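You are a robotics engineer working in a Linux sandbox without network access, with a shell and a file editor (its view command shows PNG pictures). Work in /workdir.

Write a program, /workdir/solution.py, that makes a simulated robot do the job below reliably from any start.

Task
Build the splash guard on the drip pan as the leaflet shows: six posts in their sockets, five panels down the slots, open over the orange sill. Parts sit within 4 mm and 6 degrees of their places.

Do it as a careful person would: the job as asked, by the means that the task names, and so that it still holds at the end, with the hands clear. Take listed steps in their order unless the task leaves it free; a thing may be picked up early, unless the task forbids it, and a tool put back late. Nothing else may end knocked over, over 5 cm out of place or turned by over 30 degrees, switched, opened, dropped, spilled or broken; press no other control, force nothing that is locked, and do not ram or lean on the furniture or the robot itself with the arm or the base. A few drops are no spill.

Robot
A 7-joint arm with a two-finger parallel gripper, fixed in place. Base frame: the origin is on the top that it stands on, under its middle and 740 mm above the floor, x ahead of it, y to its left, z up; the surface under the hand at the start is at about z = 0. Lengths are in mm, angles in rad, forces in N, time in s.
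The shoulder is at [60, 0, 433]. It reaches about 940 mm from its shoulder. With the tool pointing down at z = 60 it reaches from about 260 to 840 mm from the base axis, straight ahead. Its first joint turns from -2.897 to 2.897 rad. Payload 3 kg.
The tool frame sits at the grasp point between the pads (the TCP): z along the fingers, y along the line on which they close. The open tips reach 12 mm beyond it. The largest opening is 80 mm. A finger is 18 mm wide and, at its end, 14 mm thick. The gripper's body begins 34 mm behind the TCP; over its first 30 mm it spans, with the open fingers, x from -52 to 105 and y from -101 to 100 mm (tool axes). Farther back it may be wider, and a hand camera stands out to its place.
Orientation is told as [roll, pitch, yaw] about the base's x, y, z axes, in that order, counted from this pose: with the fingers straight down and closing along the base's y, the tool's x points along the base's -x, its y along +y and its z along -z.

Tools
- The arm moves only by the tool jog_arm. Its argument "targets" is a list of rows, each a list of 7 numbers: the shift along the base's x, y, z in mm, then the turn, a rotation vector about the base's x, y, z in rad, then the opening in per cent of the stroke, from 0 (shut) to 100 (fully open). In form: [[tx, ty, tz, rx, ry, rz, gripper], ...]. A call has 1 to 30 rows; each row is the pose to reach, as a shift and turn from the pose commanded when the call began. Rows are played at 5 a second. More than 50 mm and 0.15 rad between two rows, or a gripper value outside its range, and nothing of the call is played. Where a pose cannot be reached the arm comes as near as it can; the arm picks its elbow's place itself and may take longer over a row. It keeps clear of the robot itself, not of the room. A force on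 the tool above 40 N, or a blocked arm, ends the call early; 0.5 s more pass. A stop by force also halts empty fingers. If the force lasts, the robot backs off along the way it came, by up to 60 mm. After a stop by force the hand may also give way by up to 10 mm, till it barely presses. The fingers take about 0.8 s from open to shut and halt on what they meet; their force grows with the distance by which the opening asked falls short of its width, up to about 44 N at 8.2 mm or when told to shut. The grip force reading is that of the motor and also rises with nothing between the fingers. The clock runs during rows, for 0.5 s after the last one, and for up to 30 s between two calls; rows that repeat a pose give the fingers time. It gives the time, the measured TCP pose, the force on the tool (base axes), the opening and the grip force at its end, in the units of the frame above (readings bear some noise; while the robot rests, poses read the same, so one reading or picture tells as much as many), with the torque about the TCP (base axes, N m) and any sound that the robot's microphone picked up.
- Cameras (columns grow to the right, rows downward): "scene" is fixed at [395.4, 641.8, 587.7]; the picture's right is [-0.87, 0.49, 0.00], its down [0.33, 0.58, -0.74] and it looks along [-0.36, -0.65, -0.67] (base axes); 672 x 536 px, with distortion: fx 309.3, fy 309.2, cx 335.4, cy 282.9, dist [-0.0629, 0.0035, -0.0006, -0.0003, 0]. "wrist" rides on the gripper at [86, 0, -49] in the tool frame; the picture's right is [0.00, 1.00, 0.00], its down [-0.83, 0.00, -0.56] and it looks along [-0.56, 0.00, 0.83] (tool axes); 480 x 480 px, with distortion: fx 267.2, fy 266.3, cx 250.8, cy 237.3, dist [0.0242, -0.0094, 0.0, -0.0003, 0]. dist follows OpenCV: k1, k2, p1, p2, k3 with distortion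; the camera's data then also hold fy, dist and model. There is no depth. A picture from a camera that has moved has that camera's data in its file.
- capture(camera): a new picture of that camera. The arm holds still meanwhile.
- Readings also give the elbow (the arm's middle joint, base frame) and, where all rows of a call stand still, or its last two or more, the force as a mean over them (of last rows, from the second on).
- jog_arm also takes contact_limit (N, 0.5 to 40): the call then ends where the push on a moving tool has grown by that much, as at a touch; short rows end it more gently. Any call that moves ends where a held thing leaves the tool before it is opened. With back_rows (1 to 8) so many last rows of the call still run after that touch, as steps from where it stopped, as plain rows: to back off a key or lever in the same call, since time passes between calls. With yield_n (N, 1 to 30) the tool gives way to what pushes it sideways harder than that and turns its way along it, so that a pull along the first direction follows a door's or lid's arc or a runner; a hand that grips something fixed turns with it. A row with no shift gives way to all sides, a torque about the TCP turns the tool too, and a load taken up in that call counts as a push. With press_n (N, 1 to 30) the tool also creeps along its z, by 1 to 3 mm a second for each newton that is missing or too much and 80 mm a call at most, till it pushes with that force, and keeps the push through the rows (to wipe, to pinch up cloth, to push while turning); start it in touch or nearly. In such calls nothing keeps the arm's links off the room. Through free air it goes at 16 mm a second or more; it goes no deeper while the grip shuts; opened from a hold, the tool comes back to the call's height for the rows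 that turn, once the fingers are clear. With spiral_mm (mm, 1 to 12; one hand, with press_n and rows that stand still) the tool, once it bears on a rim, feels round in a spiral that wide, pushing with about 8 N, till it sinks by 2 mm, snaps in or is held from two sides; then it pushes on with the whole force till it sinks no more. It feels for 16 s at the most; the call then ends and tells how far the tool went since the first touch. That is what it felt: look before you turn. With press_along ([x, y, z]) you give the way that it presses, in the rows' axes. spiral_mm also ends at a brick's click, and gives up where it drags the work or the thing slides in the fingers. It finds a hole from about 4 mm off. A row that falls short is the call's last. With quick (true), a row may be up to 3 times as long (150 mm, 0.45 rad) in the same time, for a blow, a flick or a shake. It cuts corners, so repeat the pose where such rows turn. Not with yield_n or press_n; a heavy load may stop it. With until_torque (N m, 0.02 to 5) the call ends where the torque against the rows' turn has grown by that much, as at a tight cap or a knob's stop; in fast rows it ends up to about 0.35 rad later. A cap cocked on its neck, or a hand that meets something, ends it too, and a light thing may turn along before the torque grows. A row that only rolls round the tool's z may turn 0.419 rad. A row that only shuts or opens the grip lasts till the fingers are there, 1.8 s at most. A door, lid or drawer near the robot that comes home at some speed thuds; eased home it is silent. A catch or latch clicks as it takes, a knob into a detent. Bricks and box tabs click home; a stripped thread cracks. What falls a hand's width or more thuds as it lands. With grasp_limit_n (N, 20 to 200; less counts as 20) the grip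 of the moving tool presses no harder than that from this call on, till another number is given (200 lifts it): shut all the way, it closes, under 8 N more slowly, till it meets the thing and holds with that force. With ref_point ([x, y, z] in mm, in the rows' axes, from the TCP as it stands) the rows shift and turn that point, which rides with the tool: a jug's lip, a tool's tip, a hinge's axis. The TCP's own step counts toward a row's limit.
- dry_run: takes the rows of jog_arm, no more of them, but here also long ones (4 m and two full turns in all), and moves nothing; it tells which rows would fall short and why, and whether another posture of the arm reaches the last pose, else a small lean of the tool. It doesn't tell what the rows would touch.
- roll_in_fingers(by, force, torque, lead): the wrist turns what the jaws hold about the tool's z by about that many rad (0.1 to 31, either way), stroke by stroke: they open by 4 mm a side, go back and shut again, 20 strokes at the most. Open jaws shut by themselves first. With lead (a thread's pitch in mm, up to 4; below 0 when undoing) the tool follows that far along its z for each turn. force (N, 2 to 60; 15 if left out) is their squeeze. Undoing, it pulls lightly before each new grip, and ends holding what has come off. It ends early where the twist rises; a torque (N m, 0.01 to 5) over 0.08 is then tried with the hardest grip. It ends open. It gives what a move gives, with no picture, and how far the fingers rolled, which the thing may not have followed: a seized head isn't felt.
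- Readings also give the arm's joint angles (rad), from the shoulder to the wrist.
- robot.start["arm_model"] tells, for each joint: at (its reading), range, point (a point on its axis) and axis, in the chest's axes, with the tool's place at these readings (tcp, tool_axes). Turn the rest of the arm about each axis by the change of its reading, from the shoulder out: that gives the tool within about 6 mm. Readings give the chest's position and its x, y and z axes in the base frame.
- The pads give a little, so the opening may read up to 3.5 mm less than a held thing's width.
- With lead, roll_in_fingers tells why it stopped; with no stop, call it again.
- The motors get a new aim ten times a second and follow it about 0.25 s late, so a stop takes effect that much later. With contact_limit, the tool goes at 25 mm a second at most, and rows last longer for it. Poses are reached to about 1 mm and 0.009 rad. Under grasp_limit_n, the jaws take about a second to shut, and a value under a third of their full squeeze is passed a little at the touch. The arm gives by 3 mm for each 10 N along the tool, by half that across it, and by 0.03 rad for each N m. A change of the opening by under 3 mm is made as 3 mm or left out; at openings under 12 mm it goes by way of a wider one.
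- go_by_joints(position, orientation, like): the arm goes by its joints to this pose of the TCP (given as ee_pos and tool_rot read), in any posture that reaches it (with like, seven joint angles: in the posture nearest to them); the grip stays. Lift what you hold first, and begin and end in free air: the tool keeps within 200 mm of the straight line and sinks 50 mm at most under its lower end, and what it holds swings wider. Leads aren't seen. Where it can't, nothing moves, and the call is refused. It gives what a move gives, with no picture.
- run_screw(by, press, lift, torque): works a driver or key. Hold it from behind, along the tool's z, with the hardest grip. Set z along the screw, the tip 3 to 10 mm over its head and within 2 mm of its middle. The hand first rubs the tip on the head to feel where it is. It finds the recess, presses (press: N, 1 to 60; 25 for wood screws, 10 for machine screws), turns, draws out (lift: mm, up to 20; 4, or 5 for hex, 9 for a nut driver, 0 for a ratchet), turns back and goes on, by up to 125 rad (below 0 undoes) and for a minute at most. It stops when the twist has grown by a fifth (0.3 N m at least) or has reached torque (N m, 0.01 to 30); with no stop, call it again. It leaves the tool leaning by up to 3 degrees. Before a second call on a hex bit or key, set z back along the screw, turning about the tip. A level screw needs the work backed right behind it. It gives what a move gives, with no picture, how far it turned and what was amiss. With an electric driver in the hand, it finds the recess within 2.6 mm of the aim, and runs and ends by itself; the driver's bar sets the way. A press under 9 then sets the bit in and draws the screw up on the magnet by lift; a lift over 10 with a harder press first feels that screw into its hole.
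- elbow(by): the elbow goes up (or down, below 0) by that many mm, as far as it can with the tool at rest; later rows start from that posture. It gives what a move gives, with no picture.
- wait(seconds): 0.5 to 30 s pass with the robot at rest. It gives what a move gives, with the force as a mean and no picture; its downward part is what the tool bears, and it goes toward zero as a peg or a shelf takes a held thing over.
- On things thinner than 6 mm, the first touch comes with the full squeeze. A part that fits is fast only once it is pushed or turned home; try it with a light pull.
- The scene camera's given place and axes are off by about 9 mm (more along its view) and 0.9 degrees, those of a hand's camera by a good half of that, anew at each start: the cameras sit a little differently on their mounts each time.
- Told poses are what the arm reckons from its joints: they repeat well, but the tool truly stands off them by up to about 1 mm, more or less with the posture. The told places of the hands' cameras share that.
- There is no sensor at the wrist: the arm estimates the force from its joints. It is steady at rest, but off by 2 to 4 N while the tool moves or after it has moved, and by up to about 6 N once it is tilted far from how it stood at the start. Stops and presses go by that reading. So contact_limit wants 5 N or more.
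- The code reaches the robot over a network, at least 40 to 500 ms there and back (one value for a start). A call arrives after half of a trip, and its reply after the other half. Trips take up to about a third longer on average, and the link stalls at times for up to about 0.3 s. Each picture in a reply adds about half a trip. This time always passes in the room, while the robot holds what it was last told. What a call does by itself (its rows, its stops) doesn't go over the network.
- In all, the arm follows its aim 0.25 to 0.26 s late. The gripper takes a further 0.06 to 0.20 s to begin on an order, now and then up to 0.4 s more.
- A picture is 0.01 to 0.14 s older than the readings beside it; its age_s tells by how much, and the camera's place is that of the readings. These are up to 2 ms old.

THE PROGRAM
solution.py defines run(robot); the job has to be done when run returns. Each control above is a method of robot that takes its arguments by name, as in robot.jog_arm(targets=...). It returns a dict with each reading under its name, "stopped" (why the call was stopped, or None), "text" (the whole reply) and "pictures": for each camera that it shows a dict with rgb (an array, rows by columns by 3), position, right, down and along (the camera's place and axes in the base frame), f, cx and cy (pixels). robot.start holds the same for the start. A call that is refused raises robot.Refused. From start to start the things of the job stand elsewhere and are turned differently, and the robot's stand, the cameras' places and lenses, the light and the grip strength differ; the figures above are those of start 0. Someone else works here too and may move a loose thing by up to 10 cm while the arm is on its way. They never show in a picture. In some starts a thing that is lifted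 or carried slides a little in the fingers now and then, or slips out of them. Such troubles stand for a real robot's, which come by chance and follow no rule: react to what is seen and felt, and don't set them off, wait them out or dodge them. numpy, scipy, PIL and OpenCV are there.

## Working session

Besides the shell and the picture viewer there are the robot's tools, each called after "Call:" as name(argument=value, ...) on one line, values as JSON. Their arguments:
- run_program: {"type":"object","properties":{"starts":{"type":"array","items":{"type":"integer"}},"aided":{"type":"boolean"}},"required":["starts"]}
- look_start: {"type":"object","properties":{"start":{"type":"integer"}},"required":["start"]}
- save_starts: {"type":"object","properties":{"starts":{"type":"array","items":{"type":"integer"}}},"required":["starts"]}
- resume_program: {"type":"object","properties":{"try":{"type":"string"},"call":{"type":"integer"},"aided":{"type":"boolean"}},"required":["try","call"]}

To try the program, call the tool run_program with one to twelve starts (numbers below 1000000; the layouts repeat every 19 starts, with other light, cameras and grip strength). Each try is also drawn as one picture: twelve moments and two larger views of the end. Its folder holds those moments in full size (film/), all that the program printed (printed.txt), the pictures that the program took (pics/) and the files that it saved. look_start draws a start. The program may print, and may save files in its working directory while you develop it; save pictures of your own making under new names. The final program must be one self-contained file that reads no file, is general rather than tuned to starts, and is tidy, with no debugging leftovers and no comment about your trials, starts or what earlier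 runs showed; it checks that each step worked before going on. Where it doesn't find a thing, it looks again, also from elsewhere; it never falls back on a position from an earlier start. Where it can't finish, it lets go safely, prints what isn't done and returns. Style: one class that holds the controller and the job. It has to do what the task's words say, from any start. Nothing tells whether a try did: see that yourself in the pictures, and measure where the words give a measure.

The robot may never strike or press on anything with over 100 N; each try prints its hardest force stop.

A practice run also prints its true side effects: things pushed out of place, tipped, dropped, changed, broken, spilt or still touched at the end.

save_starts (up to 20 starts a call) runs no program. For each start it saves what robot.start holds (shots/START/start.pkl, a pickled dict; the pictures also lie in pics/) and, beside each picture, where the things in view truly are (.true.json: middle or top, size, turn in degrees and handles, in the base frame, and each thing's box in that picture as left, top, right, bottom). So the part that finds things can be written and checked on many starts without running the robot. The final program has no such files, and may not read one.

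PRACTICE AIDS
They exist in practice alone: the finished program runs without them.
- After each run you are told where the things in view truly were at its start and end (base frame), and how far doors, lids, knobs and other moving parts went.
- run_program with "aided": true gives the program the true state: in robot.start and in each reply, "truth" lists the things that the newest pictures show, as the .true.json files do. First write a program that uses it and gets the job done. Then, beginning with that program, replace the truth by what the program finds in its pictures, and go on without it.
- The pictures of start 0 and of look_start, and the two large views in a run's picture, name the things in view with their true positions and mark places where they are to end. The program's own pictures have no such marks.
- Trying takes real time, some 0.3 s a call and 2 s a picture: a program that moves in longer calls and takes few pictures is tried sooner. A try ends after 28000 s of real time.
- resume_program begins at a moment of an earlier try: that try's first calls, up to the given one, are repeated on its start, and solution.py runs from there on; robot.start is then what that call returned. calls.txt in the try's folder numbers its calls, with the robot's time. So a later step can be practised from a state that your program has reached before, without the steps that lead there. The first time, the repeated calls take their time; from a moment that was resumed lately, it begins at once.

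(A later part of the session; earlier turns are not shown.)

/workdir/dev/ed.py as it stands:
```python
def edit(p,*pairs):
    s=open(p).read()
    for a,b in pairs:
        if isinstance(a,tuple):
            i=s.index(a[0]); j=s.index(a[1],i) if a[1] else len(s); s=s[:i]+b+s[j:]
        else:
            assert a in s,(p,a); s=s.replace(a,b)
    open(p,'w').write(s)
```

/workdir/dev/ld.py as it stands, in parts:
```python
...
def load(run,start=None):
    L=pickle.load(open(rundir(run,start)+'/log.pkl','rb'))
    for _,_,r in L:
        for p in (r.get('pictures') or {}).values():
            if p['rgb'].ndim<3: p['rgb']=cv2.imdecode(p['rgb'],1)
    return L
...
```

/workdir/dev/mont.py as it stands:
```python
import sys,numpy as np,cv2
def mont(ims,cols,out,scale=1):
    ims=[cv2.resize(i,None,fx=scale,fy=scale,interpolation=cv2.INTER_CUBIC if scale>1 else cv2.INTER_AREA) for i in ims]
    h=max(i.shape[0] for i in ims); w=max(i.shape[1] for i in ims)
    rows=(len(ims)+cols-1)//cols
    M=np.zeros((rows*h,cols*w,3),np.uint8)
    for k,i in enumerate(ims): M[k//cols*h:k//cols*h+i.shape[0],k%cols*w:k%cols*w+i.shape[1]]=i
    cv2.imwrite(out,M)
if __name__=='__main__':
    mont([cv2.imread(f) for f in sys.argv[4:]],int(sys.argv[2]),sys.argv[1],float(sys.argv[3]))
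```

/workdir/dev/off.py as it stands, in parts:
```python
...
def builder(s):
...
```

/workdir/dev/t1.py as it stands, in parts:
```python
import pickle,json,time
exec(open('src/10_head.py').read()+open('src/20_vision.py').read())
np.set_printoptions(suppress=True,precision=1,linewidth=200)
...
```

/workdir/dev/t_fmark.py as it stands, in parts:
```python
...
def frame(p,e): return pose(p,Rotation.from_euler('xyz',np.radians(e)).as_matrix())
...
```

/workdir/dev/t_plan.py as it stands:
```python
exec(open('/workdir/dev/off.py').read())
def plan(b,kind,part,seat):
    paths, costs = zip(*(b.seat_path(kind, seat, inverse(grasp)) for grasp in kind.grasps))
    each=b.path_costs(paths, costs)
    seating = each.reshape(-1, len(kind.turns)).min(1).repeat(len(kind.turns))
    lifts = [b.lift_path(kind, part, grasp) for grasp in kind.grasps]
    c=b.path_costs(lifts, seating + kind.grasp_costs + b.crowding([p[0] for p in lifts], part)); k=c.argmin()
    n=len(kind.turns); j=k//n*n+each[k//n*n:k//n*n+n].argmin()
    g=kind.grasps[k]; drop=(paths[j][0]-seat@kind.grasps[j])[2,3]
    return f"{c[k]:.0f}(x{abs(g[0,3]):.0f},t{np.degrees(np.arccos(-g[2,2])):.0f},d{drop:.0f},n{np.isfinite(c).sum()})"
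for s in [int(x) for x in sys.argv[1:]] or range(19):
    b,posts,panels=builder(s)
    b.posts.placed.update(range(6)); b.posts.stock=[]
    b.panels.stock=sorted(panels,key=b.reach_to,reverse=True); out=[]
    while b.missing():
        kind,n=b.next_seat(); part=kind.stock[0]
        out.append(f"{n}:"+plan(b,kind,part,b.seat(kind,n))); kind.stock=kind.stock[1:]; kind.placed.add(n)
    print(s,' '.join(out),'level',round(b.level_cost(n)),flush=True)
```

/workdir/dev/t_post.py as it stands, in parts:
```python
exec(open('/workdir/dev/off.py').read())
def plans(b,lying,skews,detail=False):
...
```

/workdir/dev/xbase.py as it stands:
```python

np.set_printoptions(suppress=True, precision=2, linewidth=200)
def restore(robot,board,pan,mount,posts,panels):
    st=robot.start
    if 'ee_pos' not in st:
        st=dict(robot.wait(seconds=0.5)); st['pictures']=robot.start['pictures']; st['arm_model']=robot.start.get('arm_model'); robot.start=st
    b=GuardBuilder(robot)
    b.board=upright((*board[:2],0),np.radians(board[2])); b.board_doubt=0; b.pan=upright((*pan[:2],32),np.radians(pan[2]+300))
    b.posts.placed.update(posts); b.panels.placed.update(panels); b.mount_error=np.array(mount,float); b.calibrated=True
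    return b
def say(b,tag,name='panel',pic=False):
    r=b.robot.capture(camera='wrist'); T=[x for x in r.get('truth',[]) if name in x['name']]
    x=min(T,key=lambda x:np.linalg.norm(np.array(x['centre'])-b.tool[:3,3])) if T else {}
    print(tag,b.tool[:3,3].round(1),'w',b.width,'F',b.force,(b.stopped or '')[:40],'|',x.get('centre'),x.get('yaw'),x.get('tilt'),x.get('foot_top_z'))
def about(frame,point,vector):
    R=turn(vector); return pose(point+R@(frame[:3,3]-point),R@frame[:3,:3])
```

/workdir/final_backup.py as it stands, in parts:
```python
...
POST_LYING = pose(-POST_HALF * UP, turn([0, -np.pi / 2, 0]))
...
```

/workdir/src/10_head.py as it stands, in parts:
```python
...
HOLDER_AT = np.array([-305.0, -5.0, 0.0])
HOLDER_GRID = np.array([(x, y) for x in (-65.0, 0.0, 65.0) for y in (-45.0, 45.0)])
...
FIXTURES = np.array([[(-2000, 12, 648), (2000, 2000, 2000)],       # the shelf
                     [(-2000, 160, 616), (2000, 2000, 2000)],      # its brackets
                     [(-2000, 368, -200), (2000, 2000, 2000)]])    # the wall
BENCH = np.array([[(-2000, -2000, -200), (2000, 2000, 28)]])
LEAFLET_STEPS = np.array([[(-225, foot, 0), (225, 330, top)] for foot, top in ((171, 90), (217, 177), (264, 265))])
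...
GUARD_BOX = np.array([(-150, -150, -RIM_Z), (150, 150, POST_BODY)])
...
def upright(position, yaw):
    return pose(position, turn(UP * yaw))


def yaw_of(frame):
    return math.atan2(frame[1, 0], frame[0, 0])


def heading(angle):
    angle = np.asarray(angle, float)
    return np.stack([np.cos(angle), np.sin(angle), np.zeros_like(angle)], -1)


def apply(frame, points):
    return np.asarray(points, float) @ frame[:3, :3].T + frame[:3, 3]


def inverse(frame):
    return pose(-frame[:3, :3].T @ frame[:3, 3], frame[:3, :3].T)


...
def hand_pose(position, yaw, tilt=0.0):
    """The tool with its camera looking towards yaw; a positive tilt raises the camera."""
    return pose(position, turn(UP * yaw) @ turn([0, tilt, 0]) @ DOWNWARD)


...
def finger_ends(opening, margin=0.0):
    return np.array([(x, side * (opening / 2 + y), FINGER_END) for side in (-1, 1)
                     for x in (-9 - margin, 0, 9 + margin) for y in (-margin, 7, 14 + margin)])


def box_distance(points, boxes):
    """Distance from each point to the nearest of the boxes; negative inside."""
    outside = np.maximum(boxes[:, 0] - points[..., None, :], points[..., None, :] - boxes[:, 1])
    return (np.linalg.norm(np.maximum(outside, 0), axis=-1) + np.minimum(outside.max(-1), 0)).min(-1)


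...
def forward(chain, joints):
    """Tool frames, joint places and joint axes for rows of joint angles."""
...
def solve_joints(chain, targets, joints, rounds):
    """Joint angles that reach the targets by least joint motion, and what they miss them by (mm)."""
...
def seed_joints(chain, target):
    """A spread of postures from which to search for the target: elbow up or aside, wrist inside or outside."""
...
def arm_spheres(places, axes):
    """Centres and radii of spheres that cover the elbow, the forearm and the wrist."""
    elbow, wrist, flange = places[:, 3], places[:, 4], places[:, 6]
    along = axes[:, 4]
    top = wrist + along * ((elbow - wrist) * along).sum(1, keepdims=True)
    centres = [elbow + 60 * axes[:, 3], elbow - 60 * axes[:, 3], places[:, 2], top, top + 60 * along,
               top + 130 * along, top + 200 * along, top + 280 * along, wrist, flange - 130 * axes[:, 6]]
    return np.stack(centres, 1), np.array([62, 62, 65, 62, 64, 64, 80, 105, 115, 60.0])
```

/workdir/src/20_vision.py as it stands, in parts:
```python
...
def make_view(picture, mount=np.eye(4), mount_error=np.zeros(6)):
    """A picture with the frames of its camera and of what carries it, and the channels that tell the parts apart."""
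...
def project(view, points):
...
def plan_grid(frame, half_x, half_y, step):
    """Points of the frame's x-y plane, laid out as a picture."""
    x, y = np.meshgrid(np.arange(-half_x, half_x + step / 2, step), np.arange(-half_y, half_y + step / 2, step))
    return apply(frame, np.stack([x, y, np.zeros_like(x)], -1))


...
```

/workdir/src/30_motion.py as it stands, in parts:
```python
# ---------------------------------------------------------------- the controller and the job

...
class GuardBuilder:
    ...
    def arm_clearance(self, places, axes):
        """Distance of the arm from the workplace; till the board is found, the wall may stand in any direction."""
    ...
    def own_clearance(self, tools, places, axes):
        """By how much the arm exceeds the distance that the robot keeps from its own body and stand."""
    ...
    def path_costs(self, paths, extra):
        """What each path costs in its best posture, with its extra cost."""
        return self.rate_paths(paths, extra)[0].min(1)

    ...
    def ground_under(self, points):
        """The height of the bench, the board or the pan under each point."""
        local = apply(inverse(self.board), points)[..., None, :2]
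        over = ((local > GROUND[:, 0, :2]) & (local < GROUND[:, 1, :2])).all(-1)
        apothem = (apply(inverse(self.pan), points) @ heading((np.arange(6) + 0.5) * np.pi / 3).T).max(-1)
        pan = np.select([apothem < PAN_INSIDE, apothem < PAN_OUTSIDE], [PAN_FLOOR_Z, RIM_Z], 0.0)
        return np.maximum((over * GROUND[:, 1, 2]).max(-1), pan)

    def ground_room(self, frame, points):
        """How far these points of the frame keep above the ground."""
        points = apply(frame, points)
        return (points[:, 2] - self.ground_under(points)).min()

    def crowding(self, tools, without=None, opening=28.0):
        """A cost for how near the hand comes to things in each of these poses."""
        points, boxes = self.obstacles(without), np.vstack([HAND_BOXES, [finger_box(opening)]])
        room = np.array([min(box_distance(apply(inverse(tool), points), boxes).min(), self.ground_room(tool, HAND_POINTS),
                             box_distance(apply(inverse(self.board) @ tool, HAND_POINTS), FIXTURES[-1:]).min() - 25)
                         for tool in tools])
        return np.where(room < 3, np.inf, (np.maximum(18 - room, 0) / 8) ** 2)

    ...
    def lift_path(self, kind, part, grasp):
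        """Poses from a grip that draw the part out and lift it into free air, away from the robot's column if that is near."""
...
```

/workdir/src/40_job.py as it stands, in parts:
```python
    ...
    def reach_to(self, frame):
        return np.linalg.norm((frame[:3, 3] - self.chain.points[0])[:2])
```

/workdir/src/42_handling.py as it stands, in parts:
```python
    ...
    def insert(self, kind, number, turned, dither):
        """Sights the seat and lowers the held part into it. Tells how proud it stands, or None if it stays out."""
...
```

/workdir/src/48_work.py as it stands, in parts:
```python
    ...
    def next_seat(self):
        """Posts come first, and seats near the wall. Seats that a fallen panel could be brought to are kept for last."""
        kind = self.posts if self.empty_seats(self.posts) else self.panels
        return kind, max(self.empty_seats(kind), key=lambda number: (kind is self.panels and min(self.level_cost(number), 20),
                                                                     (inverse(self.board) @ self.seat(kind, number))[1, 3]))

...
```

```bash
cd /workdir && cat > dev/t_post2.py <<'EOF'
exec(open('/workdir/dev/off.py').read())
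def why(b,paths):
    paths=np.array(paths)
    seeds = np.array([np.vstack([seed_joints(b.chain, path[0]), b.joints]) for path in paths])
    joints = seeds.reshape(-1, 7); alive=np.ones(len(joints),bool); out=[]
    for k in range(paths.shape[1]):
        joints, miss = solve_joints(b.chain, np.repeat(paths[:, k], seeds.shape[1], 0), joints, 5 if k else 22)
        tools, places, axes = forward(b.chain, joints)
        room, own_room = b.arm_clearance(places, axes), b.own_clearance(tools, places, axes)
        margin = np.minimum(joints - b.chain.low, b.chain.high - joints).min(1)
        r=alive&(miss<1.5)&(margin>0.03)
        s=f'k{k}: reach {r.sum()} room {(r&(room>15)).sum()} own {(r&(own_room>0)).sum()}'
        if r.any() and not (r&(room>15)).any():
            i=np.where(r,room,-999).argmax()
            c,rad=arm_spheres(places[i:i+1],axes[i:i+1]); loc=apply(inverse(b.board),c)[0]
            guard = apply(inverse(b.board), b.pan[:3, 3]) + GUARD_BOX
            boxes=np.vstack([FIXTURES, BENCH, LEAFLET_STEPS, [guard]])
            d=np.array([box_distance(loc,bx[None])-rad for bx in boxes]); j=np.unravel_index(d.argmin(),d.shape)
            s+=f' best {d.min():.0f} box {j[0]} sphere {j[1]}'
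        alive=r&(room>15)&(own_room>0); out.append(s)
        if not alive.any(): break
    return out[-1]
def cases(seed,n):
    rng=np.random.default_rng(seed)
    for i in range(n):
        s=rng.integers(19); b=builder(s)[0]; b.posts.stock=[]
        for _ in range(5): b.posts.placed.add(b.next_seat()[1])
        while 1:
            p=HOLDER_AT+(*HOLDER_GRID[rng.integers(6)],0)+rng.uniform(45,150)*heading(rng.uniform(0,7))
            l=b.board@upright(p,rng.uniform(0,7)); g=b.ground_under(plan_grid(l,50,10,5).reshape(-1,3))
            if np.ptp(g)<9 and g.max()<30: break
        l[2,3]=g.max()+12
        yield s,b,p,l,g
if __name__=='__main__':
  for s,b,p,l,g in cases(1,60):
    kind,opening=b.posts,36.
    part = l @ inverse(POST_LYING)
    styles = list(product((37, 20, 0, -20), [(np.pi, -0.31), (np.pi, -0.14), (0, 0.66), (np.pi, 0), (0, 0), (0, 0.35),(0, -0.31), (np.pi, 0.35), (np.pi, 0.55)]))
    grasps = [POST_LYING @ hand_pose((offset, 0, 3 + 5 * abs(tilt)), yaw, tilt) for offset, (yaw, tilt) in styles]
    paths = [b.lift_path(kind, part, grasp) for grasp in grasps]
    costs = b.crowding([path[0] for path in paths], opening=opening)
    gr=np.array([b.ground_room(path[0], finger_ends(opening)) for path in paths])
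    nc=np.isfinite(costs).sum(); costs[gr<0]=np.inf
    if not np.isfinite(costs).any(): print(s,p[:2].round(0),g.max(),'block',nc); continue
    if np.isfinite(b.path_costs(paths,costs).min()): continue
    off=(l[:3,3]-b.chain.points[0])[:2]; ang=np.degrees(np.angle(np.exp(1j*(yaw_of(l)-math.atan2(off[1],off[0])))))
    print(s,p[:2].round(0),g.max(),round(b.reach_to(l)),f'ang {ang:.0f} free {np.isfinite(costs).sum()}',why(b,[q for q,c in zip(paths,costs) if np.isfinite(c)]))
EOF
time python3 dev/t_post2.py; for s in $(seq 0 18); do python3 - <<EOF
EOF
done; python3 - <<'EOF'
exec(open('/workdir/dev/off.py').read())
for s in range(19):
    b,posts,panels=builder(s); print(s, apply(inverse(b.board),b.chain.points[0])[:2].round(0), [round(b.reach_to(p)) for p in posts], apply(inverse(b.board),b.pan[:3,3])[:2].round(0))
EOF
```

```text
8 [-228.  163.] 8.0 756 ang -124 free 2 k0: reach 0 room 0 own 0
15 [-437.  149.] 8.0 929 ang 29 free 36 k0: reach 0 room 0 own 0
17 [-210.  166.] 8.0 744 ang -111 free 1 k0: reach 0 room 0 own 0
3 [-166.   44.] 8.0 block 1
4 [-124.    8.] 8.0 593 ang -87 free 9 k0: reach 586 room 0 own 586 best 10 box 7 sphere 8
12 [-507.  -25.] 0.0 931 ang 72 free 36 k0: reach 0 room 0 own 0
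16 [-189.   82.] 8.0 688 ang -47 free 7 k0: reach 518 room 0 own 518 best 14 box 7 sphere 8
10 [-297.  133.] 8.0 764 ang 7 free 17 k0: reach 53 room 0 own 53 best 7 box 7 sphere 8
7 [-415.  103.] 8.0 893 ang 79 free 36 k0: reach 0 room 0 own 0
11 [-297.  136.] 8.0 800 ang -96 free 14 k0: reach 0 room 0 own 0
1 [-300.  152.] 8.0 740 ang 168 free 2 k0: reach 69 room 0 own 69 best -18 box 7 sphere 8
9 [-473. -107.] 8.0 879 ang -45 free 36 k0: reach 0 room 0 own 0
11 [-295.  131.] 8.0 796 ang -147 free 27 k0: reach 499 room 0 own 499 best 9 box 7 sphere 8
1 [-197.  -92.] 8.0 520 ang -138 free 1 k0: reach 54 room 0 own 54 best 15 box 7 sphere 8
1 [-178.   56.] 8.0 584 ang 128 free 1 k0: reach 80 room 0 own 80 best -1 box 7 sphere 8
9 [-129.   95.] 8.0 636 ang -78 free 2 k0: reach 149 room 0 own 149 best 11 box 5 sphere 9
17 [-260.  148.] 8.0 775 ang 13 free 11 k0: reach 0 room 0 own 0
16 [-286.  158.] 8.0 811 ang -138 free 18 k0: reach 0 room 0 own 0
4 [-344.  112.] 8.0 834 ang 45 free 29 k0: reach 50 room 0 own 50 best -11 box 7 sphere 8
9 [-223.  155.] 8.0 block 0
10 [-476.   29.] 8.0 870 ang -138 free 30 k0: reach 0 room 0 own 0
13 [-277.  185.] 0.0 block 11
13 [-282.  145.] 8.0 791 ang 137 free 19 k0: reach 866 room 0 own 866 best 2 box 7 sphere 8
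14 [-121.   15.] 8.0 block 0
7 [-395.  136.] 8.0 890 ang 7 free 33 k0: reach 0 room 0 own 0
18 [-237.  175.] 8.0 769 ang -74 free 1 k0: reach 71 room 0 own 71 best -10 box 7 sphere 8
17 [-410.  181.] 8.0 920 ang 136 free 27 k0: reach 0 room 0 own 0
0 [ 373. -315.] [789, 728, 668, 823, 765, 708] [ 26. -81.]
1 [ 273. -315.] [695, 636, 577, 734, 678, 624] [  -2. -101.]
2 [ 190. -272.] [603, 543, 484, 641, 585, 532] [ 17. -20.]
3 [ 373. -315.] [789, 728, 668, 824, 765, 709] [-17. -32.]
4 [ 373. -315.] [789, 728, 668, 824, 765, 708] [  28. -100.]
5 [ 273. -315.] [695, 636, 577, 734, 678, 624] [  -2. -130.]
6 [ 341. -273.] [745, 683, 622, 777, 718, 660] [ 28. -43.]
7 [ 373. -315.] [789, 728, 668, 823, 765, 708] [  32. -130.]
8 [ 390. -273.] [792, 730, 669, 822, 763, 704] [-11. -86.]
9 [ 391. -273.] [793, 731, 669, 823, 763, 704] [-24. -88.]
10 [ 323. -315.] [742, 682, 622, 779, 721, 666] [ 28. -76.]
11 [ 390. -273.] [792, 730, 669, 822, 763, 704] [0. 0.]
12 [ 390. -273.] [792, 730, 669, 822, 763, 704] [ 38. -11.]
13 [ 390. -273.] [792, 730, 669, 822, 763, 704] [-27. -72.]
14 [ 291. -272.] [697, 636, 575, 731, 672, 616] [ 10. -95.]
15 [ 390. -273.] [792, 730, 669, 822, 763, 704] [-28. -88.]
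16 [ 373. -315.] [789, 728, 668, 823, 765, 708] [   0. -118.]
17 [ 390. -273.] [792, 730, 669, 822, 763, 704] [ -29. -100.]
18 [ 358. -313.] [774, 713, 653, 809, 751, 694] [-33. -28.]
real	0m53.973s
user	0m50.274s
sys	0m1.165s
```

```bash
cd /workdir && grep -n "def make_view" -A32 src/20_vision.py | head -70; grep -n "def project" -A16 src/20_vision.py; cat dev/ld.py; ls runs/053_start111; ls runs/053_start111/film | head -30
```

```text
8:def make_view(picture, mount=np.eye(4), mount_error=np.zeros(6)):
9-    """A picture with the frames of its camera and of what carries it, and the channels that tell the parts apart."""
10-    rgb, told = picture["rgb"].astype(np.float32), camera_frame(picture)
11-    matrix = np.array([[picture["f"], 0, picture["cx"]], [0, picture.get("fy", picture["f"]), picture["cy"]], [0, 0, 1]])
12-    red, green, blue = np.moveaxis(rgb, 2, 0)
13-    is_blue = ((blue > 1.25 * red + 4) & (blue > 1.15 * green + 2)).astype(np.float32)
14-    return Record(told=told, frame=nudged(told, mount_error), tool=told @ inverse(mount), matrix=matrix,
15-                  distortion=np.array(picture.get("dist", np.zeros(5)), float), rgb=rgb, gray=rgb.mean(2),
16-                  blue=blue - 0.75 * red, white=np.log(0.7 * blue + 0.3 * green + 10),
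17-                  pale=np.log(blue + 10) - 0.55 * np.log(red + 10) - 0.5 * is_blue, is_blue=is_blue,
18-                  is_orange=((red > 1.55 * green + 6) & (red > 2.2 * blue) & (red > 60)).astype(np.float32))
19-
20-
21-def project(view, points):
22-    local = (np.asarray(points, float) - view.frame[:3, 3]) @ view.frame[:3, :3]
23-    depth = np.maximum(local[..., 2], 1e-3)
24-    x, y = local[..., 0] / depth, local[..., 1] / depth
25-    r2 = np.minimum(x * x + y * y, 3.0)
26-    k1, k2, p1, p2, k3 = view.distortion
27-    radial = 1 + r2 * (k1 + r2 * (k2 + r2 * k3))
28-    u = x * radial + 2 * p1 * x * y + p2 * (r2 + 2 * x * x)
29-    v = y * radial + p1 * (r2 + 2 * y * y) + 2 * p2 * x * y
30-    return np.stack([view.matrix[0, 0] * u + view.matrix[0, 2], view.matrix[1, 1] * v + view.matrix[1, 2]], -1)
31-
32-
33-def rays(view, pixels):
34-    flat = cv2.undistortPoints(np.asarray(pixels, float).reshape(-1, 1, 2), view.matrix, view.distortion)[:, 0]
35-    return np.c_[flat, np.ones(len(flat))] @ view.frame[:3, :3].T
36-
37-
38-def on_plane(view, pixels, height):
39-    directions = rays(view, pixels)
40-    return view.frame[:3, 3] + directions * (height - view.frame[2, 3]) / np.minimum(directions[:, 2:], -1e-3)
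21:def project(view, points):
22-    local = (np.asarray(points, float) - view.frame[:3, 3]) @ view.frame[:3, :3]
23-    depth = np.maximum(local[..., 2], 1e-3)
24-    x, y = local[..., 0] / depth, local[..., 1] / depth
25-    r2 = np.minimum(x * x + y * y, 3.0)
26-    k1, k2, p1, p2, k3 = view.distortion
27-    radial = 1 + r2 * (k1 + r2 * (k2 + r2 * k3))
28-    u = x * radial + 2 * p1 * x * y + p2 * (r2 + 2 * x * x)
29-    v = y * radial + p1 * (r2 + 2 * y * y) + 2 * p2 * x * y
30-    return np.stack([view.matrix[0, 0] * u + view.matrix[0, 2], view.matrix[1, 1] * v + view.matrix[1, 2]], -1)
31-
32-
33-def rays(view, pixels):
34-    flat = cv2.undistortPoints(np.asarray(pixels, float).reshape(-1, 1, 2), view.matrix, view.distortion)[:, 0]
35-    return np.c_[flat, np.ones(len(flat))] @ view.frame[:3, :3].T
36-
37-
import pickle,sys,glob
sys.path.insert(0,'/workdir/dev')
from mont import mont
exec(''.join(open(f).read() for f in sorted(glob.glob('/workdir/src/[12]*.py'))))
np.set_printoptions(suppress=True,precision=2,linewidth=200)
def tool_of(r): return pose(r["ee_pos"], Rotation.from_euler("xyz", r["tool_rot"]).as_matrix() @ DOWNWARD)
def rundir(run,start=None): return glob.glob(f'/workdir/runs/{int(run):03d}_start{"*" if start is None else start}')[0]
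def load(run,start=None):
    L=pickle.load(open(rundir(run,start)+'/log.pkl','rb'))
    for _,_,r in L:
        for p in (r.get('pictures') or {}).values():
            if p['rgb'].ndim<3: p['rgb']=cv2.imdecode(p['rgb'],1)
    return L
def mount_of(run,start=None):
    l=[l for l in open(rundir(run,start)+'/printed.txt') if l.startswith('mount')][0]
    return np.array(eval(l[l.index('['):l.index(']')+1]))
def shots(L):
    out={}; last=L[0][2]
    for n,(name,kw,r) in enumerate(L):
        if 'ee_pos' in r: last=r
        if name=='capture': out[n]=(r['pictures'][kw['camera']],tool_of(last),last['gripper_width'],r.get('truth'))
    return out
def bgr(pic,g=1.3): return np.clip(pic['rgb'][:,:,::-1].astype(float)*g,0,255).astype(np.uint8).copy()

def mnt(L): return inverse(tool_of(L[0][2]))@camera_frame(L[0][2]['pictures']['wrist'])
def calib(run,start):
    """mount error and pan by the present fit_mount, on the run's first four wrist views after the start"""
    L=load(run,start); S=shots(L); l=[l for l in open(rundir(run,start)+'/printed.txt') if l.startswith('mount')][0]
    w=l[l.index(']')+1:].replace('[','').replace(']','').split(); pan=upright([float(x) for x in w[:3]],np.radians(float(w[3])))
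    n0=[n for n in S if n+6 in S and n+2 in S and n+4 in S and abs(L[n-1][2]['joint angles'][0]-L[n+5][2]['joint angles'][0])<0.3][0]
    return fit_mount([make_view(S[n][0],mnt(L)) for n in range(n0,n0+7,2)],pan)
calls.txt
film
film.png
log.pkl
notes.pkl
pics
printed.txt
solution.py
00_0s.png
01_28s.png
02_53s.png
03_90s.png
04_134s.png
05_168s.png
06_235s.png
07_300s.png
08_434s.png
09_597s.png
10_680s.png
11_781s.png
```

```bash
cd /workdir && cat > dev/t_sph.py <<'EOF'
exec(open('/workdir/dev/off.py').read())
ims=[]
for s in (0,2,5,11):
    st=pickle.load(open(f'/workdir/shots/{s}/start.pkl','rb')); b=builder(s)[0]
    v=make_view(st['pictures']['scene']); im=cv2.resize(np.clip(v.rgb[:,:,::-1]*1.2,0,255).astype(np.uint8),None,fx=3,fy=3,interpolation=cv2.INTER_CUBIC)
    _,pl,ax=forward(b.chain,b.joints[None]); pl,ax=pl[0],ax[0]
    w=pl[4]
    S=[(w,62),(w+80*ax[5],55),(w-100*ax[4]+75*ax[5],50),(w-184*ax[4]+30*ax[5],66),(pl[6]-130*ax[6],60)]
    for c,r in S:
        p=project(v,c)*3+1; d=(c-v.frame[:3,3])@v.frame[:3,2]
        cv2.circle(im,tuple(p.astype(int)),int(3*r*v.matrix[0,0]/d),(0,0,255),1)
    p=(project(v,w)*3).astype(int); im=cv2.copyMakeBorder(im,400,400,400,400,0)
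    ims.append(im[p[1]+100:p[1]+700,p[0]+100:p[0]+700])
cv2.imwrite('/workdir/pics/sph.png',np.vstack([np.hstack(ims[:2]),np.hstack(ims[2:])]))
EOF
python3 dev/t_sph.py
```

```text
(no output)
```

View /workdir/pics/sph.png

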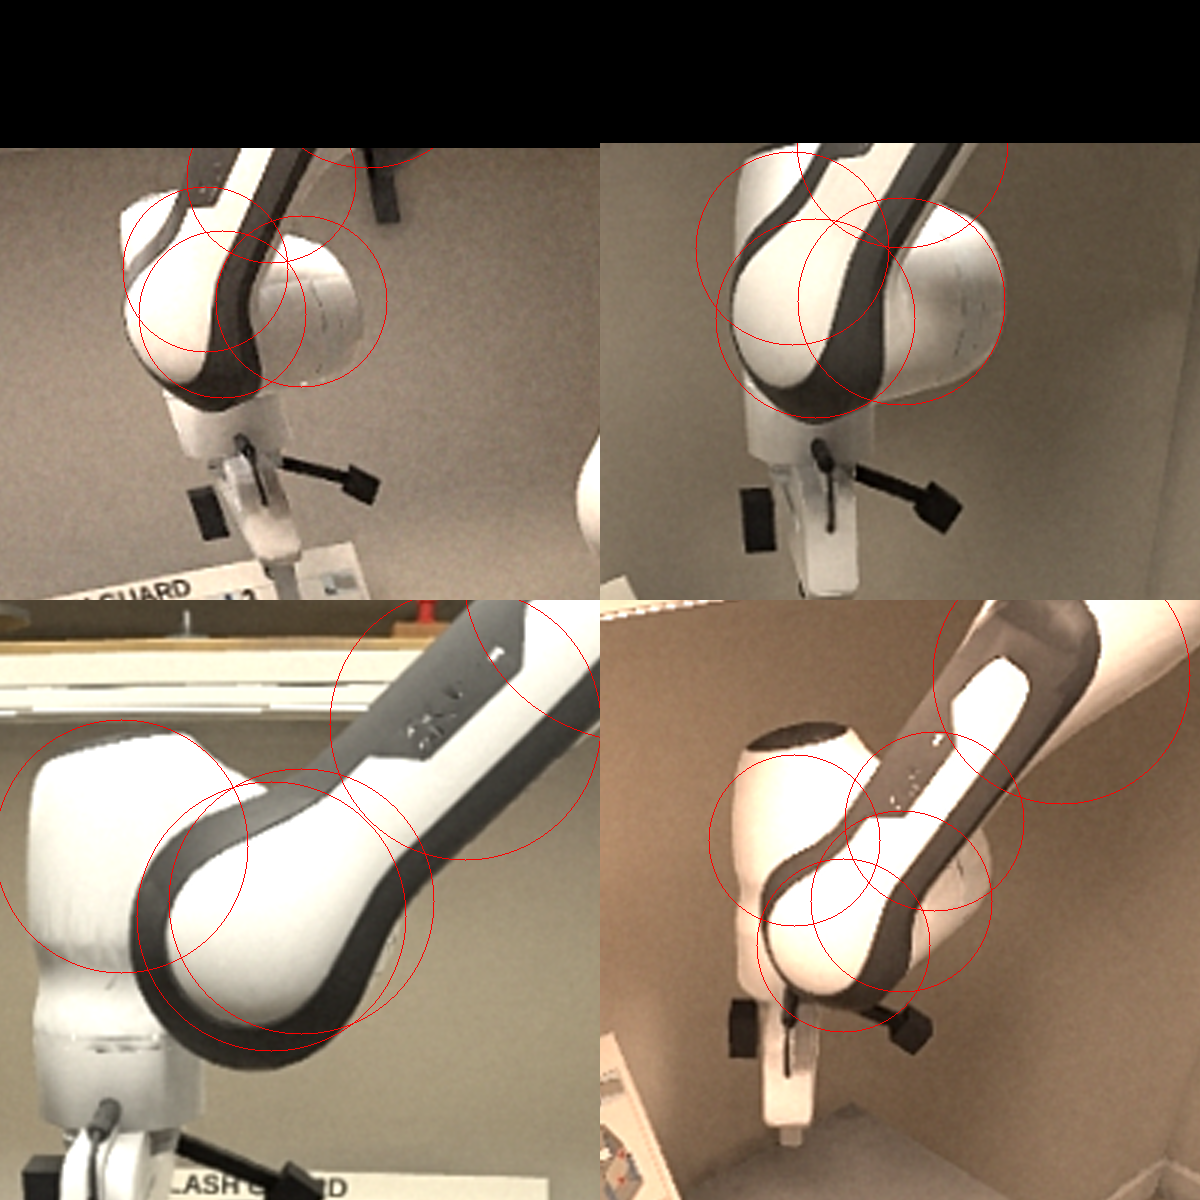

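```bash
cd /workdir && python3 - <<'EOF'
import sys; sys.path.insert(0,'dev')
from ed import edit
edit('src/10_head.py',(('''    along = axes[:, 4]
    top''','''# ---------------------------------------------------------------- the controller'''),'''    along, aside = axes[:, 4], axes[:, 5]
    top = wrist + along * ((elbow - wrist) * along).sum(1, keepdims=True)
    centres = [elbow + 60 * axes[:, 3], elbow - 60 * axes[:, 3], places[:, 2], top, top + 60 * along,
               top + 130 * along, top + 200 * along + 30 * aside, top + 290 * along + 75 * aside,
               wrist + 80 * aside, wrist, flange - 130 * axes[:, 6]]
    return np.stack(centres, 1), np.array([62, 62, 65, 62, 64, 64, 74, 60, 62, 66, 60.0])


'''))
EOF
sed -n '/^def arm_spheres/,/^class Setback/p' src/10_head.py; time python3 dev/t_post2.py; python3 dev/t_post.py | tail -1
```

```text
def arm_spheres(places, axes):
    """Centres and radii of spheres that cover the elbow, the forearm and the wrist."""
    elbow, wrist, flange = places[:, 3], places[:, 4], places[:, 6]
    along = axes[:, 4]
    top = wrist + along * ((elbow - wrist) * along).sum(1, keepdims=True)
    centres = [elbow + 60 * axes[:, 3], elbow - 60 * axes[:, 3], places[:, 2], top, top + 60 * along,
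               top + 130 * along, top + 200 * along, top + 280 * along, wrist, flange - 130 * axes[:, 6]]
    return np.stack(centres, 1), np.array([62, 62, 65, 62, 64, 64, 80, 105, 115, 60.0])


8 [-228.  163.] 8.0 756 ang -124 free 2 k0: reach 0 room 0 own 0
15 [-437.  149.] 8.0 929 ang 29 free 36 k0: reach 0 room 0 own 0
17 [-210.  166.] 8.0 744 ang -111 free 1 k0: reach 0 room 0 own 0
3 [-166.   44.] 8.0 block 1
4 [-124.    8.] 8.0 593 ang -87 free 9 k0: reach 586 room 0 own 586 best 10 box 7 sphere 8
12 [-507.  -25.] 0.0 931 ang 72 free 36 k0: reach 0 room 0 own 0
16 [-189.   82.] 8.0 688 ang -47 free 7 k0: reach 518 room 0 own 518 best 14 box 7 sphere 8
10 [-297.  133.] 8.0 764 ang 7 free 17 k0: reach 53 room 0 own 53 best 7 box 7 sphere 8
7 [-415.  103.] 8.0 893 ang 79 free 36 k0: reach 0 room 0 own 0
11 [-297.  136.] 8.0 800 ang -96 free 14 k0: reach 0 room 0 own 0
1 [-300.  152.] 8.0 740 ang 168 free 2 k0: reach 69 room 0 own 69 best -18 box 7 sphere 8
9 [-473. -107.] 8.0 879 ang -45 free 36 k0: reach 0 room 0 own 0
11 [-295.  131.] 8.0 796 ang -147 free 27 k0: reach 499 room 0 own 499 best 9 box 7 sphere 8
1 [-197.  -92.] 8.0 520 ang -138 free 1 k0: reach 54 room 0 own 54 best 15 box 7 sphere 8
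1 [-178.   56.] 8.0 584 ang 128 free 1 k0: reach 80 room 0 own 80 best -1 box 7 sphere 8
9 [-129.   95.] 8.0 636 ang -78 free 2 k0: reach 149 room 0 own 149 best 11 box 5 sphere 9
17 [-260.  148.] 8.0 775 ang 13 free 11 k0: reach 0 room 0 own 0
16 [-286.  158.] 8.0 811 ang -138 free 18 k0: reach 0 room 0 own 0
4 [-344.  112.] 8.0 834 ang 45 free 29 k0: reach 50 room 0 own 50 best -11 box 7 sphere 8
9 [-223.  155.] 8.0 block 0
10 [-476.   29.] 8.0 870 ang -138 free 30 k0: reach 0 room 0 own 0
13 [-277.  185.] 0.0 block 11
13 [-282.  145.] 8.0 791 ang 137 free 19 k0: reach 866 room 0 own 866 best 2 box 7 sphere 8
14 [-121.   15.] 8.0 block 0
7 [-395.  136.] 8.0 890 ang 7 free 33 k0: reach 0 room 0 own 0
18 [-237.  175.] 8.0 769 ang -74 free 1 k0: reach 71 room 0 own 71 best -10 box 7 sphere 8
17 [-410.  181.] 8.0 920 ang 136 free 27 k0: reach 0 room 0 own 0
500 500 11.88616460249554Traceback (most recent call last):
  File "<stdin>", line 3, in <module>
  File "/workdir/dev/ed.py", line 5, in edit
    i=s.index(a[0]); j=s.index(a[1],i) if a[1] else len(s); s=s[:i]+b+s[j:]
                       ~~~~~~~^^^^^^^^
ValueError: substring not found

real	0m52.557s
user	0m50.339s
sys	0m1.228s
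```

```bash
cd /workdir && python3 - <<'EOF'
import sys; sys.path.insert(0,'dev')
from ed import edit
edit('src/10_head.py',(('''    along = axes[:, 4]
    top''',None),'''    along, aside = axes[:, 4], axes[:, 5]
    top = wrist + along * ((elbow - wrist) * along).sum(1, keepdims=True)
    centres = [elbow + 60 * axes[:, 3], elbow - 60 * axes[:, 3], places[:, 2], top, top + 60 * along,
               top + 130 * along, top + 200 * along + 30 * aside, top + 290 * along + 75 * aside,
               wrist + 80 * aside, wrist, flange - 130 * axes[:, 6]]
    return np.stack(centres, 1), np.array([62, 62, 65, 62, 64, 64, 74, 60, 62, 66, 60.0])


'''))
EOF
time python3 dev/t_post2.py; python3 dev/t_post.py | tail -1
```

```text
8 [-228.  163.] 8.0 756 ang -124 free 2 k0: reach 0 room 0 own 0
15 [-437.  149.] 8.0 929 ang 29 free 36 k0: reach 0 room 0 own 0
17 [-210.  166.] 8.0 744 ang -111 free 1 k0: reach 0 room 0 own 0
3 [-166.   44.] 8.0 block 1
12 [-507.  -25.] 0.0 931 ang 72 free 36 k0: reach 0 room 0 own 0
7 [-415.  103.] 8.0 893 ang 79 free 36 k0: reach 0 room 0 own 0
11 [-297.  136.] 8.0 800 ang -96 free 14 k0: reach 0 room 0 own 0
9 [-473. -107.] 8.0 879 ang -45 free 36 k0: reach 0 room 0 own 0
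17 [-260.  148.] 8.0 775 ang 13 free 11 k0: reach 0 room 0 own 0
16 [-286.  158.] 8.0 811 ang -138 free 18 k0: reach 0 room 0 own 0
9 [-223.  155.] 8.0 block 0
10 [-476.   29.] 8.0 870 ang -138 free 30 k0: reach 0 room 0 own 0
13 [-277.  185.] 0.0 block 11
14 [-121.   15.] 8.0 block 0
7 [-395.  136.] 8.0 890 ang 7 free 33 k0: reach 0 room 0 own 0
18 [-237.  175.] 8.0 769 ang -74 free 1 k0: reach 71 room 0 own 71 best 15 box 7 sphere 9
17 [-410.  181.] 8.0 920 ang 136 free 27 k0: reach 0 room 0 own 0
1.5154336233936283 1.542219820052287 1.5424530695691818
real	0m55.029s
user	0m50.523s
sys	0m1.409s
```

```bash
cd /workdir && cat > dev/t_post3.py <<'EOF'
__name__='x'
exec(open('/workdir/dev/t_post2.py').read())
def best(b,l,styles):
    kind=b.posts; part = l @ inverse(POST_LYING); out=[];costs=[];paths=[]
    for offset,skew,(yaw,tilt) in styles:
        opening=36+abs(skew)*45
        path=b.lift_path(kind,part,POST_LYING @ hand_pose((offset, 0, 3 + 5 * abs(tilt)), yaw+skew, tilt))
        if b.ground_room(path[0], finger_ends(opening))<0: continue
        c=b.crowding(path[:1],opening=opening)[0]
        if np.isfinite(c): paths.append(path); costs.append(c); out.append((offset,skew,round(yaw),tilt))
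    if not paths: return 'block'
    c=b.path_costs(paths,np.array(costs))
    return (round(c.min()),out[c.argmin()]) if np.isfinite(c.min()) else 'reach'
T=[(np.pi, -0.31), (np.pi, -0.14), (0, 0.66), (np.pi, 0), (0, 0), (0, 0.35),(0, -0.31), (np.pi, 0.35), (np.pi, 0.55)]
T2=list(product((0,np.pi),(-0.31,0,0.35,0.66,0.9)))
for s,b,p,l,g in cases(int(sys.argv[1]),60):
    r=best(b,l,list(product((37,20,0,-20),[0],T)))
    if not isinstance(r,str): continue
    print(s,p[:2].round(0),g.max(),round(b.reach_to(l)),r,best(b,l,list(product((40,20,0,-20),[0],T2))),best(b,l,list(product((30,0,-15),[-.4,.4],T2))),best(b,l,list(product((20,0),[-.8,.8],T2))),flush=True)
EOF
python3 dev/t_post3.py 1 > /tmp/a1 & python3 dev/t_post3.py 2 > /tmp/a2; wait; cat /tmp/a1 /tmp/a2
```

```text
8 [-228.  163.] 8.0 756 reach reach reach reach
15 [-437.  149.] 8.0 929 reach reach reach reach
17 [-210.  166.] 8.0 744 reach reach reach block
3 [-166.   44.] 8.0 648 block block block block
12 [-507.  -25.] 0.0 931 reach reach reach reach
7 [-415.  103.] 8.0 893 reach reach reach reach
11 [-297.  136.] 8.0 800 reach reach (13, (-15, -0.4, 0, 0.35)) (6, (0, 0.8, 3, 0.35))
9 [-473. -107.] 8.0 879 reach reach reach reach
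17 [-260.  148.] 8.0 775 reach reach (9, (0, 0.4, 0, 0)) (13, (0, 0.8, 3, 0))
16 [-286.  158.] 8.0 811 reach reach reach reach
9 [-223.  155.] 8.0 748 block block reach reach
10 [-476.   29.] 8.0 870 reach reach reach reach
13 [-277.  185.] 0.0 810 block block block block
14 [-121.   15.] 8.0 502 block block block block
7 [-395.  136.] 8.0 890 reach reach reach reach
18 [-237.  175.] 8.0 769 reach reach reach block
17 [-410.  181.] 8.0 920 reach reach reach reach
10 [-450.  -41.] 8.0 820 reach reach reach (14, (0, 0.8, 3, 0.66))
12 [-490.    7.] 0.0 924 reach reach reach reach
14 [-425.   76.] 8.0 796 reach reach (4, (0, 0.4, 3, 0.35)) (4, (0, 0.8, 3, 0.35))
3 [-307.  186.] 8.0 845 reach reach reach reach
18 [-392.   81.] 8.0 847 reach reach reach reach
16 [-417.  129.] 8.0 906 reach reach reach reach
3 [-501.   32.] 0.0 941 reach reach reach reach
17 [-442.   45.] 8.0 891 reach reach reach reach
12 [-438.   -7.] 8.0 871 reach reach reach reach
8 [-218.  175.] 8.0 756 block block block reach
11 [-220.  178.] 8.0 759 block reach block block
9 [-366.  135.] 8.0 860 reach reach reach reach
4 [-484.  107.] 0.0 955 reach reach reach reach
0 [-416.  153.] 8.0 917 reach reach reach reach
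```

```bash
cd /workdir && cat > dev/slips.py <<'EOF'
exec(open('/workdir/dev/ld.py').read())
import os
for d in sorted(glob.glob('/workdir/runs/*/log.pkl')):
    if int(d.split('/')[3][:3])<int(sys.argv[1]): continue
    try: L=pickle.load(open(d,'rb'))
    except Exception as e: continue
    w=None; t0=0; g=0
    for n,(name,kw,r) in enumerate(L):
        if 'gripper_width' not in r: continue
        if w is not None and w>1.5 and r['gripper_width']<1.0 and w<26 or (w is not None and 22<w<25.5 and r['gripper_width']<21.5) or 'left' in str(r.get('stopped')) :
            print(d.split('/')[3],n,name,'grip#',g,f"w {w:.1f}->{r['gripper_width']:.1f} dt {r['time']-t0:.1f}",np.array(r['ee_pos']).round(0),'moved',(np.array(r['ee_pos'])-p0).round(0),str(r.get('stopped'))[:30])
        if w is not None and w>25.5 and r['gripper_width']<25.5: t0=r['time']; p0=np.array(r['ee_pos']); g+=1
        if w is None: p0=np.array(r['ee_pos'])
        w=r['gripper_width']
EOF
python3 dev/slips.py 0 | cut -c1-170
```

```text
Traceback (most recent call last):
  File "/workdir/dev/slips.py", line 8, in <module>
    for n,(name,kw,r) in enumerate(L):
          ^^^^^^^^^^^
ValueError: not enough values to unpack (expected 3, got 2)
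```

```bash
cd /workdir && python3 dev/slips.py 7 | cut -c1-170
```

```text
008_start7 53 jog_arm grip# 3 w 23.9->0.0 dt 1.6 [ 737. -264.  206.] moved [  0.   0. 107.] stopped in row 4: the held thi
012_start6 89 go_by_joints grip# 4 w 24.1->0.0 dt 5.4 [554. 161. 224.] moved [-183.  -74.  126.] the held thing left the tool; 
019_start25 242 jog_arm grip# 11 w 22.1->0.0 dt 17.1 [383. 163. 194.] moved [152. 236. 115.] None
020_start31 103 jog_arm grip# 5 w 23.9->0.0 dt 1.5 [756. 379. 216.] moved [ -0.  -0. 117.] stopped in row 4: the held thi
020_start40 245 jog_arm grip# 11 w 21.8->0.0 dt 19.4 [284.  45. 195.] moved [217. 281. 116.] None
027_start35 237 jog_arm grip# 11 w 22.0->0.0 dt 23.4 [377. -93. 187.] moved [246. 121. 108.] None
027_start37 143 jog_arm grip# 7 w 3.1->0.0 dt 1.6 [ 118. -406.  169.] moved [-0.  0. 90.] stopped in row 3: the held thi
027_start90 245 jog_arm grip# 11 w 22.3->0.0 dt 16.3 [304. 179. 200.] moved [ 88. 266. 118.] None
035_start33 116 jog_arm grip# 6 w 23.9->0.0 dt 1.3 [748. 246. 227.] moved [  0.  -1. 128.] stopped in row 5: the held thi
035_start33 258 jog_arm grip# 12 w 22.3->0.0 dt 18.6 [302. 176. 224.] moved [ 86. 263. 142.] None
035_start59 197 jog_arm grip# 9 w 22.1->0.0 dt 21.1 [274.  30. 221.] moved [126. 322. 142.] None
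036_start59 21 jog_arm grip# 1 w 9.9->0.0 dt 5.1 [ 102. -312.  214.] moved [ 21. -90. 135.] None
037_start43 20 jog_arm grip# 1 w 10.1->0.0 dt 5.6 [  83. -308.  215.] moved [ 50. -93. 136.] None
045_start59 23 jog_arm grip# 1 w 9.9->0.0 dt 9.2 [ 277. -532.  215.] moved [ 198. -308.  136.] None
046_start59 23 jog_arm grip# 1 w 9.9->0.0 dt 9.5 [ 285. -567.  215.] moved [ 205. -344.  135.] None
051_start101 170 jog_arm grip# 8 w 22.0->0.0 dt 20.8 [556.  90. 218.] moved [244. 285. 139.] None
051_start101 238 jog_arm grip# 11 w 22.0->0.0 dt 18.7 [505. 164. 222.] moved [272. 234. 143.] None
051_start102 192 jog_arm grip# 7 w 22.1->0.0 dt 23.1 [ 295. -239.  226.] moved [162. -20. 138.] None
051_start102 331 jog_arm grip# 10 w 22.1->0.0 dt 23.1 [ 507. -141.  228.] moved [387. 263. 140.] None
051_start102 363 jog_arm grip# 11 w 3.1->0.0 dt 1.3 [ 122. -359.  178.] moved [ 0.  0. 96.] stopped in row 4: the held thi
051_start109 233 jog_arm grip# 11 w 22.2->0.0 dt 17.7 [432. 196. 224.] moved [216. 283. 142.] None
051_start115 39 jog_arm grip# 2 w 23.9->0.0 dt 1.4 [ 572. -354.  206.] moved [ -1.   0. 107.] stopped in row 4: the held thi
051_start116 198 jog_arm grip# 9 w 22.1->0.0 dt 23.2 [274.  30. 220.] moved [126. 320. 141.] None
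052_start102 90 jog_arm grip# 4 w 24.0->0.0 dt 1.3 [ 737. -355.  197.] moved [-0.  0. 98.] stopped in row 4: the held thi
053_start111 26 jog_arm grip# 1 w 23.9->0.0 dt 1.6 [ 673. -266.  226.] moved [ -0.  -0. 127.] stopped in row 6: the held thi
```

```bash
cd /workdir && python3 dev/mk.py 53 111 190 stop=1 && (python3 dev/t_plan.py > /tmp/plan.txt 2>&1 &)
```

```text
DROPS=[]
STOP=1
RESUME=((433.0, -315.0, 180.0),(433.0, -198.0, 87.0),[3.4354, 5.4696, -0.7545, -0.0012, -0.0101, -0.0011],[4, 5, 3, 0, 2],[])
```

Call:
resume_program(try="053_start111", call=190, aided=true)

```text
start 111: the program ran to its end; ended at 377 s after 59 calls; force stops 0; side effects: none; picture: runs/054_start111/film.png
truly, at the start (base frame, mm): hexagonal drip pan middle [433.0, -197.0, 27.0], turned 87.0 degrees; slotted corner post middle [803.0, -265.0, 60.0], turned 180.0 degrees; slotted corner post middle [738.0, -265.0, 60.0], turned -155.0 degrees; slotted corner post middle [673.0, -265.0, 60.0], turned -130.0 degrees; slotted corner post middle [803.0, -355.0, 60.0], turned -105.0 degrees; slotted corner post middle [738.0, -355.0, 60.0], turned -80.0 degrees; slotted corner post middle [673.0, -355.0, 60.0], turned -55.0 degrees; guard panel middle [133.0, -215.0, 48.0], turned 180.0 degrees; guard panel middle [133.0, -263.0, 48.0], turned 180.0 degrees; guard panel middle [133.0, -311.0, 48.0], turned 180.0 degrees; guard panel middle [133.0, -359.0, 48.0], turned 180.0 degrees; guard panel middle [133.0, -407.0, 48.0], turned 180.0 degrees; splash guard kit board middle [433.0, -315.0, 14.0], turned 180.0 degrees; splash guard leaflet middle [433.0, -583.0, 133.0], turned 180.0 degrees
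truly, at the end (base frame, mm): hexagonal drip pan middle [434.0, -198.0, 27.0], turned 87.0 degrees; slotted corner post middle [554.0, -136.0, 66.0], turned 27.0 degrees; slotted corner post middle [547.0, -271.0, 66.0], turned -153.0 degrees; slotted corner post middle [441.0, -63.0, 66.0], turned 87.0 degrees; slotted corner post middle [320.0, -124.0, 66.0], turned 27.0 degrees; slotted corner post middle [314.0, -259.0, 66.0], turned -153.0 degrees; guard panel middle [133.0, -215.0, 48.0], turned 180.0 degrees; guard panel middle [133.0, -263.0, 48.0], turned 180.0 degrees; guard panel middle [133.0, -311.0, 48.0], turned 180.0 degrees; guard panel middle [133.0, -359.0, 48.0], turned 180.0 degrees; guard panel middle [133.0, -407.0, 48.0], turned 180.0 degrees; splash guard kit board middle [433.0, -315.0, 14.0], turned 180.0 degrees
```

```bash
cd /workdir && grep -v '^  #' runs/054_start111/printed.txt | cut -c1-170; sleep 100; cat /tmp/plan.txt | cut -c1-200
```

```text
find_pan@4 [1.0, -0.6, 0.0] [0.0, 0.0, -0.1]
inspect@4 {0, 2, 3, 4, 5} set()
survey_holder@11 []
search_fallen@17 n=3 ([586.4, -317.8, 19.1], [0.0, 5.2, -109.6]) mark 0.70 truth ([587.0, -315.0, 20.0], 90, 165.0)
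search_fallen@23 n=3 ([587.7, -313.8, 18.4], [0.0, -6.0, -106.6]) mark 0.86 truth ([587.0, -315.0, 20.0], 90, 165.0)
set_down@38 w=39.8
stand_up@38 w=39.8
survey_holder@40 [[-240.5, -47.5]]
locate_post@44 [-0.4, 0.0, 0.0] [-0.0, -0.0, -0.3]
fit_held@49 top [0.5, -0.2, -0.2] low [0.3, -0.1, -0.2] share 0.58 tilt -0 x 0
fit_held@53 top [0.3, 0.0, -0.1] low [0.1, -0.0, -0.1] share 0.64 tilt -0 x 1
sight_corners@53 0:[-0.5, -1.2] 1:[-1.1, -0.7]
insert@56 proud 0.5
install@59 == post 1
STOPPED
cpu 30
                                                                                                                                                                          
0 0:3(x0,t0,d0,n26) 4:5(x0,t0,d0,n24) 3:10(x0,t0,d0,n23) 1:6(x0,t0,d0,n17) 2:8(x0,t0,d0,n15) level 10
1 0:4(x0,t0,d0,n26) 4:10(x12,t0,d0,n25) 3:17(x12,t0,d0,n23) 2:8(x0,t0,d0,n14) 1:8(x0,t0,d0,n14) level 11
2 1:6(x0,t0,d0,n19) 0:11(x34,t15,d0,n12) 4:19(x34,t42,d30,n6) 3:13(x34,t15,d0,n12) 2:15(x34,t15,d0,n5) level 10
3 1:3(x0,t0,d0,n26) 0:3(x0,t0,d0,n22) 2:4(x0,t0,d0,n24) 3:6(x0,t0,d0,n19) 4:7(x0,t0,d0,n20) level 11
4 0:3(x0,t0,d0,n26) 4:5(x0,t0,d0,n25) 3:11(x0,t0,d0,n23) 1:6(x0,t0,d0,n17) 2:8(x0,t0,d0,n15) level 11
5 3:4(x0,t0,d0,n26) 4:3(x0,t0,d0,n26) 2:14(x34,t15,d0,n25) 1:20(x34,t0,d0,n10) 0:11(x0,t0,d0,n14) level 11
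6 4:5(x0,t0,d0,n18) 0:4(x0,t0,d0,n22) 3:15(x12,t0,d0,n20) 2:11(x0,t0,d0,n14) 1:18(x34,t30,d10,n2) level 10
7 0:3(x0,t0,d0,n26) 4:5(x0,t0,d0,n25) 3:11(x0,t0,d0,n25) 1:6(x0,t0,d0,n17) 2:9(x0,t0,d0,n14) level 10
8 1:3(x0,t0,d0,n23) 0:4(x0,t0,d0,n24) 2:6(x0,t0,d0,n24) 3:7(x0,t0,d0,n23) 4:11(x12,t0,d0,n10) level 11
9 2:3(x0,t0,d0,n23) 3:4(x0,t0,d0,n24) 1:7(x0,t0,d0,n25) 4:6(x0,t0,d0,n26) 0:12(x18,t0,d0,n11) level 13
10 1:3(x0,t0,d0,n23) 0:3(x0,t0,d0,n23) 4:11(x0,t0,d0,n21) 2:6(x0,t0,d0,n13) 3:8(x0,t0,d0,n14) level 10
11 2:4(x0,t0,d0,n22) 3:4(x0,t0,d0,n21) 0:8(x0,t0,d0,n22) 1:8(x0,t0,d0,n25) 4:11(x12,t0,d0,n11) level 12
12 0:3(x0,t0,d0,n20) 4:5(x0,t0,d0,n21) 3:10(x0,t0,d0,n18) 1:7(x0,t0,d0,n19) 2:10(x12,t0,d0,n9) level 11
13 4:3(x0,t0,d0,n23) 0:3(x0,t0,d0,n24) 3:8(x0,t0,d0,n24) 1:6(x0,t0,d0,n25) 2:11(x18,t0,d0,n11) level 10
14 1:4(x0,t0,d0,n24) 0:8(x0,t0,d0,n23) 4:15(x18,t0,d0,n19) 2:8(x0,t0,d0,n15) 3:27(x59,t45,d30,n1) level 11
15 4:3(x0,t0,d0,n23) 3:4(x0,t0,d0,n24) 2:9(x0,t0,d0,n24) 0:7(x0,t0,d0,n25) 1:11(x12,t0,d0,n11) level 11
16 4:3(x0,t0,d0,n26) 3:3(x0,t0,d0,n26) 2:8(x0,t0,d0,n25) 1:9(x0,t0,d0,n18) 0:7(x0,t0,d0,n19) level 11
17 1:3(x0,t0,d0,n23) 0:4(x0,t0,d0,n24) 2:6(x0,t0,d0,n25) 3:6(x0,t0,d0,n25) 4:11(x18,t0,d0,n11) level 11
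18 3:3(x0,t0,d0,n25) 4:3(x0,t0,d0,n26) 2:5(x0,t0,d0,n25) 1:7(x0,t0,d0,n19) 0:8(x0,t0,d0,n19) level 11
```

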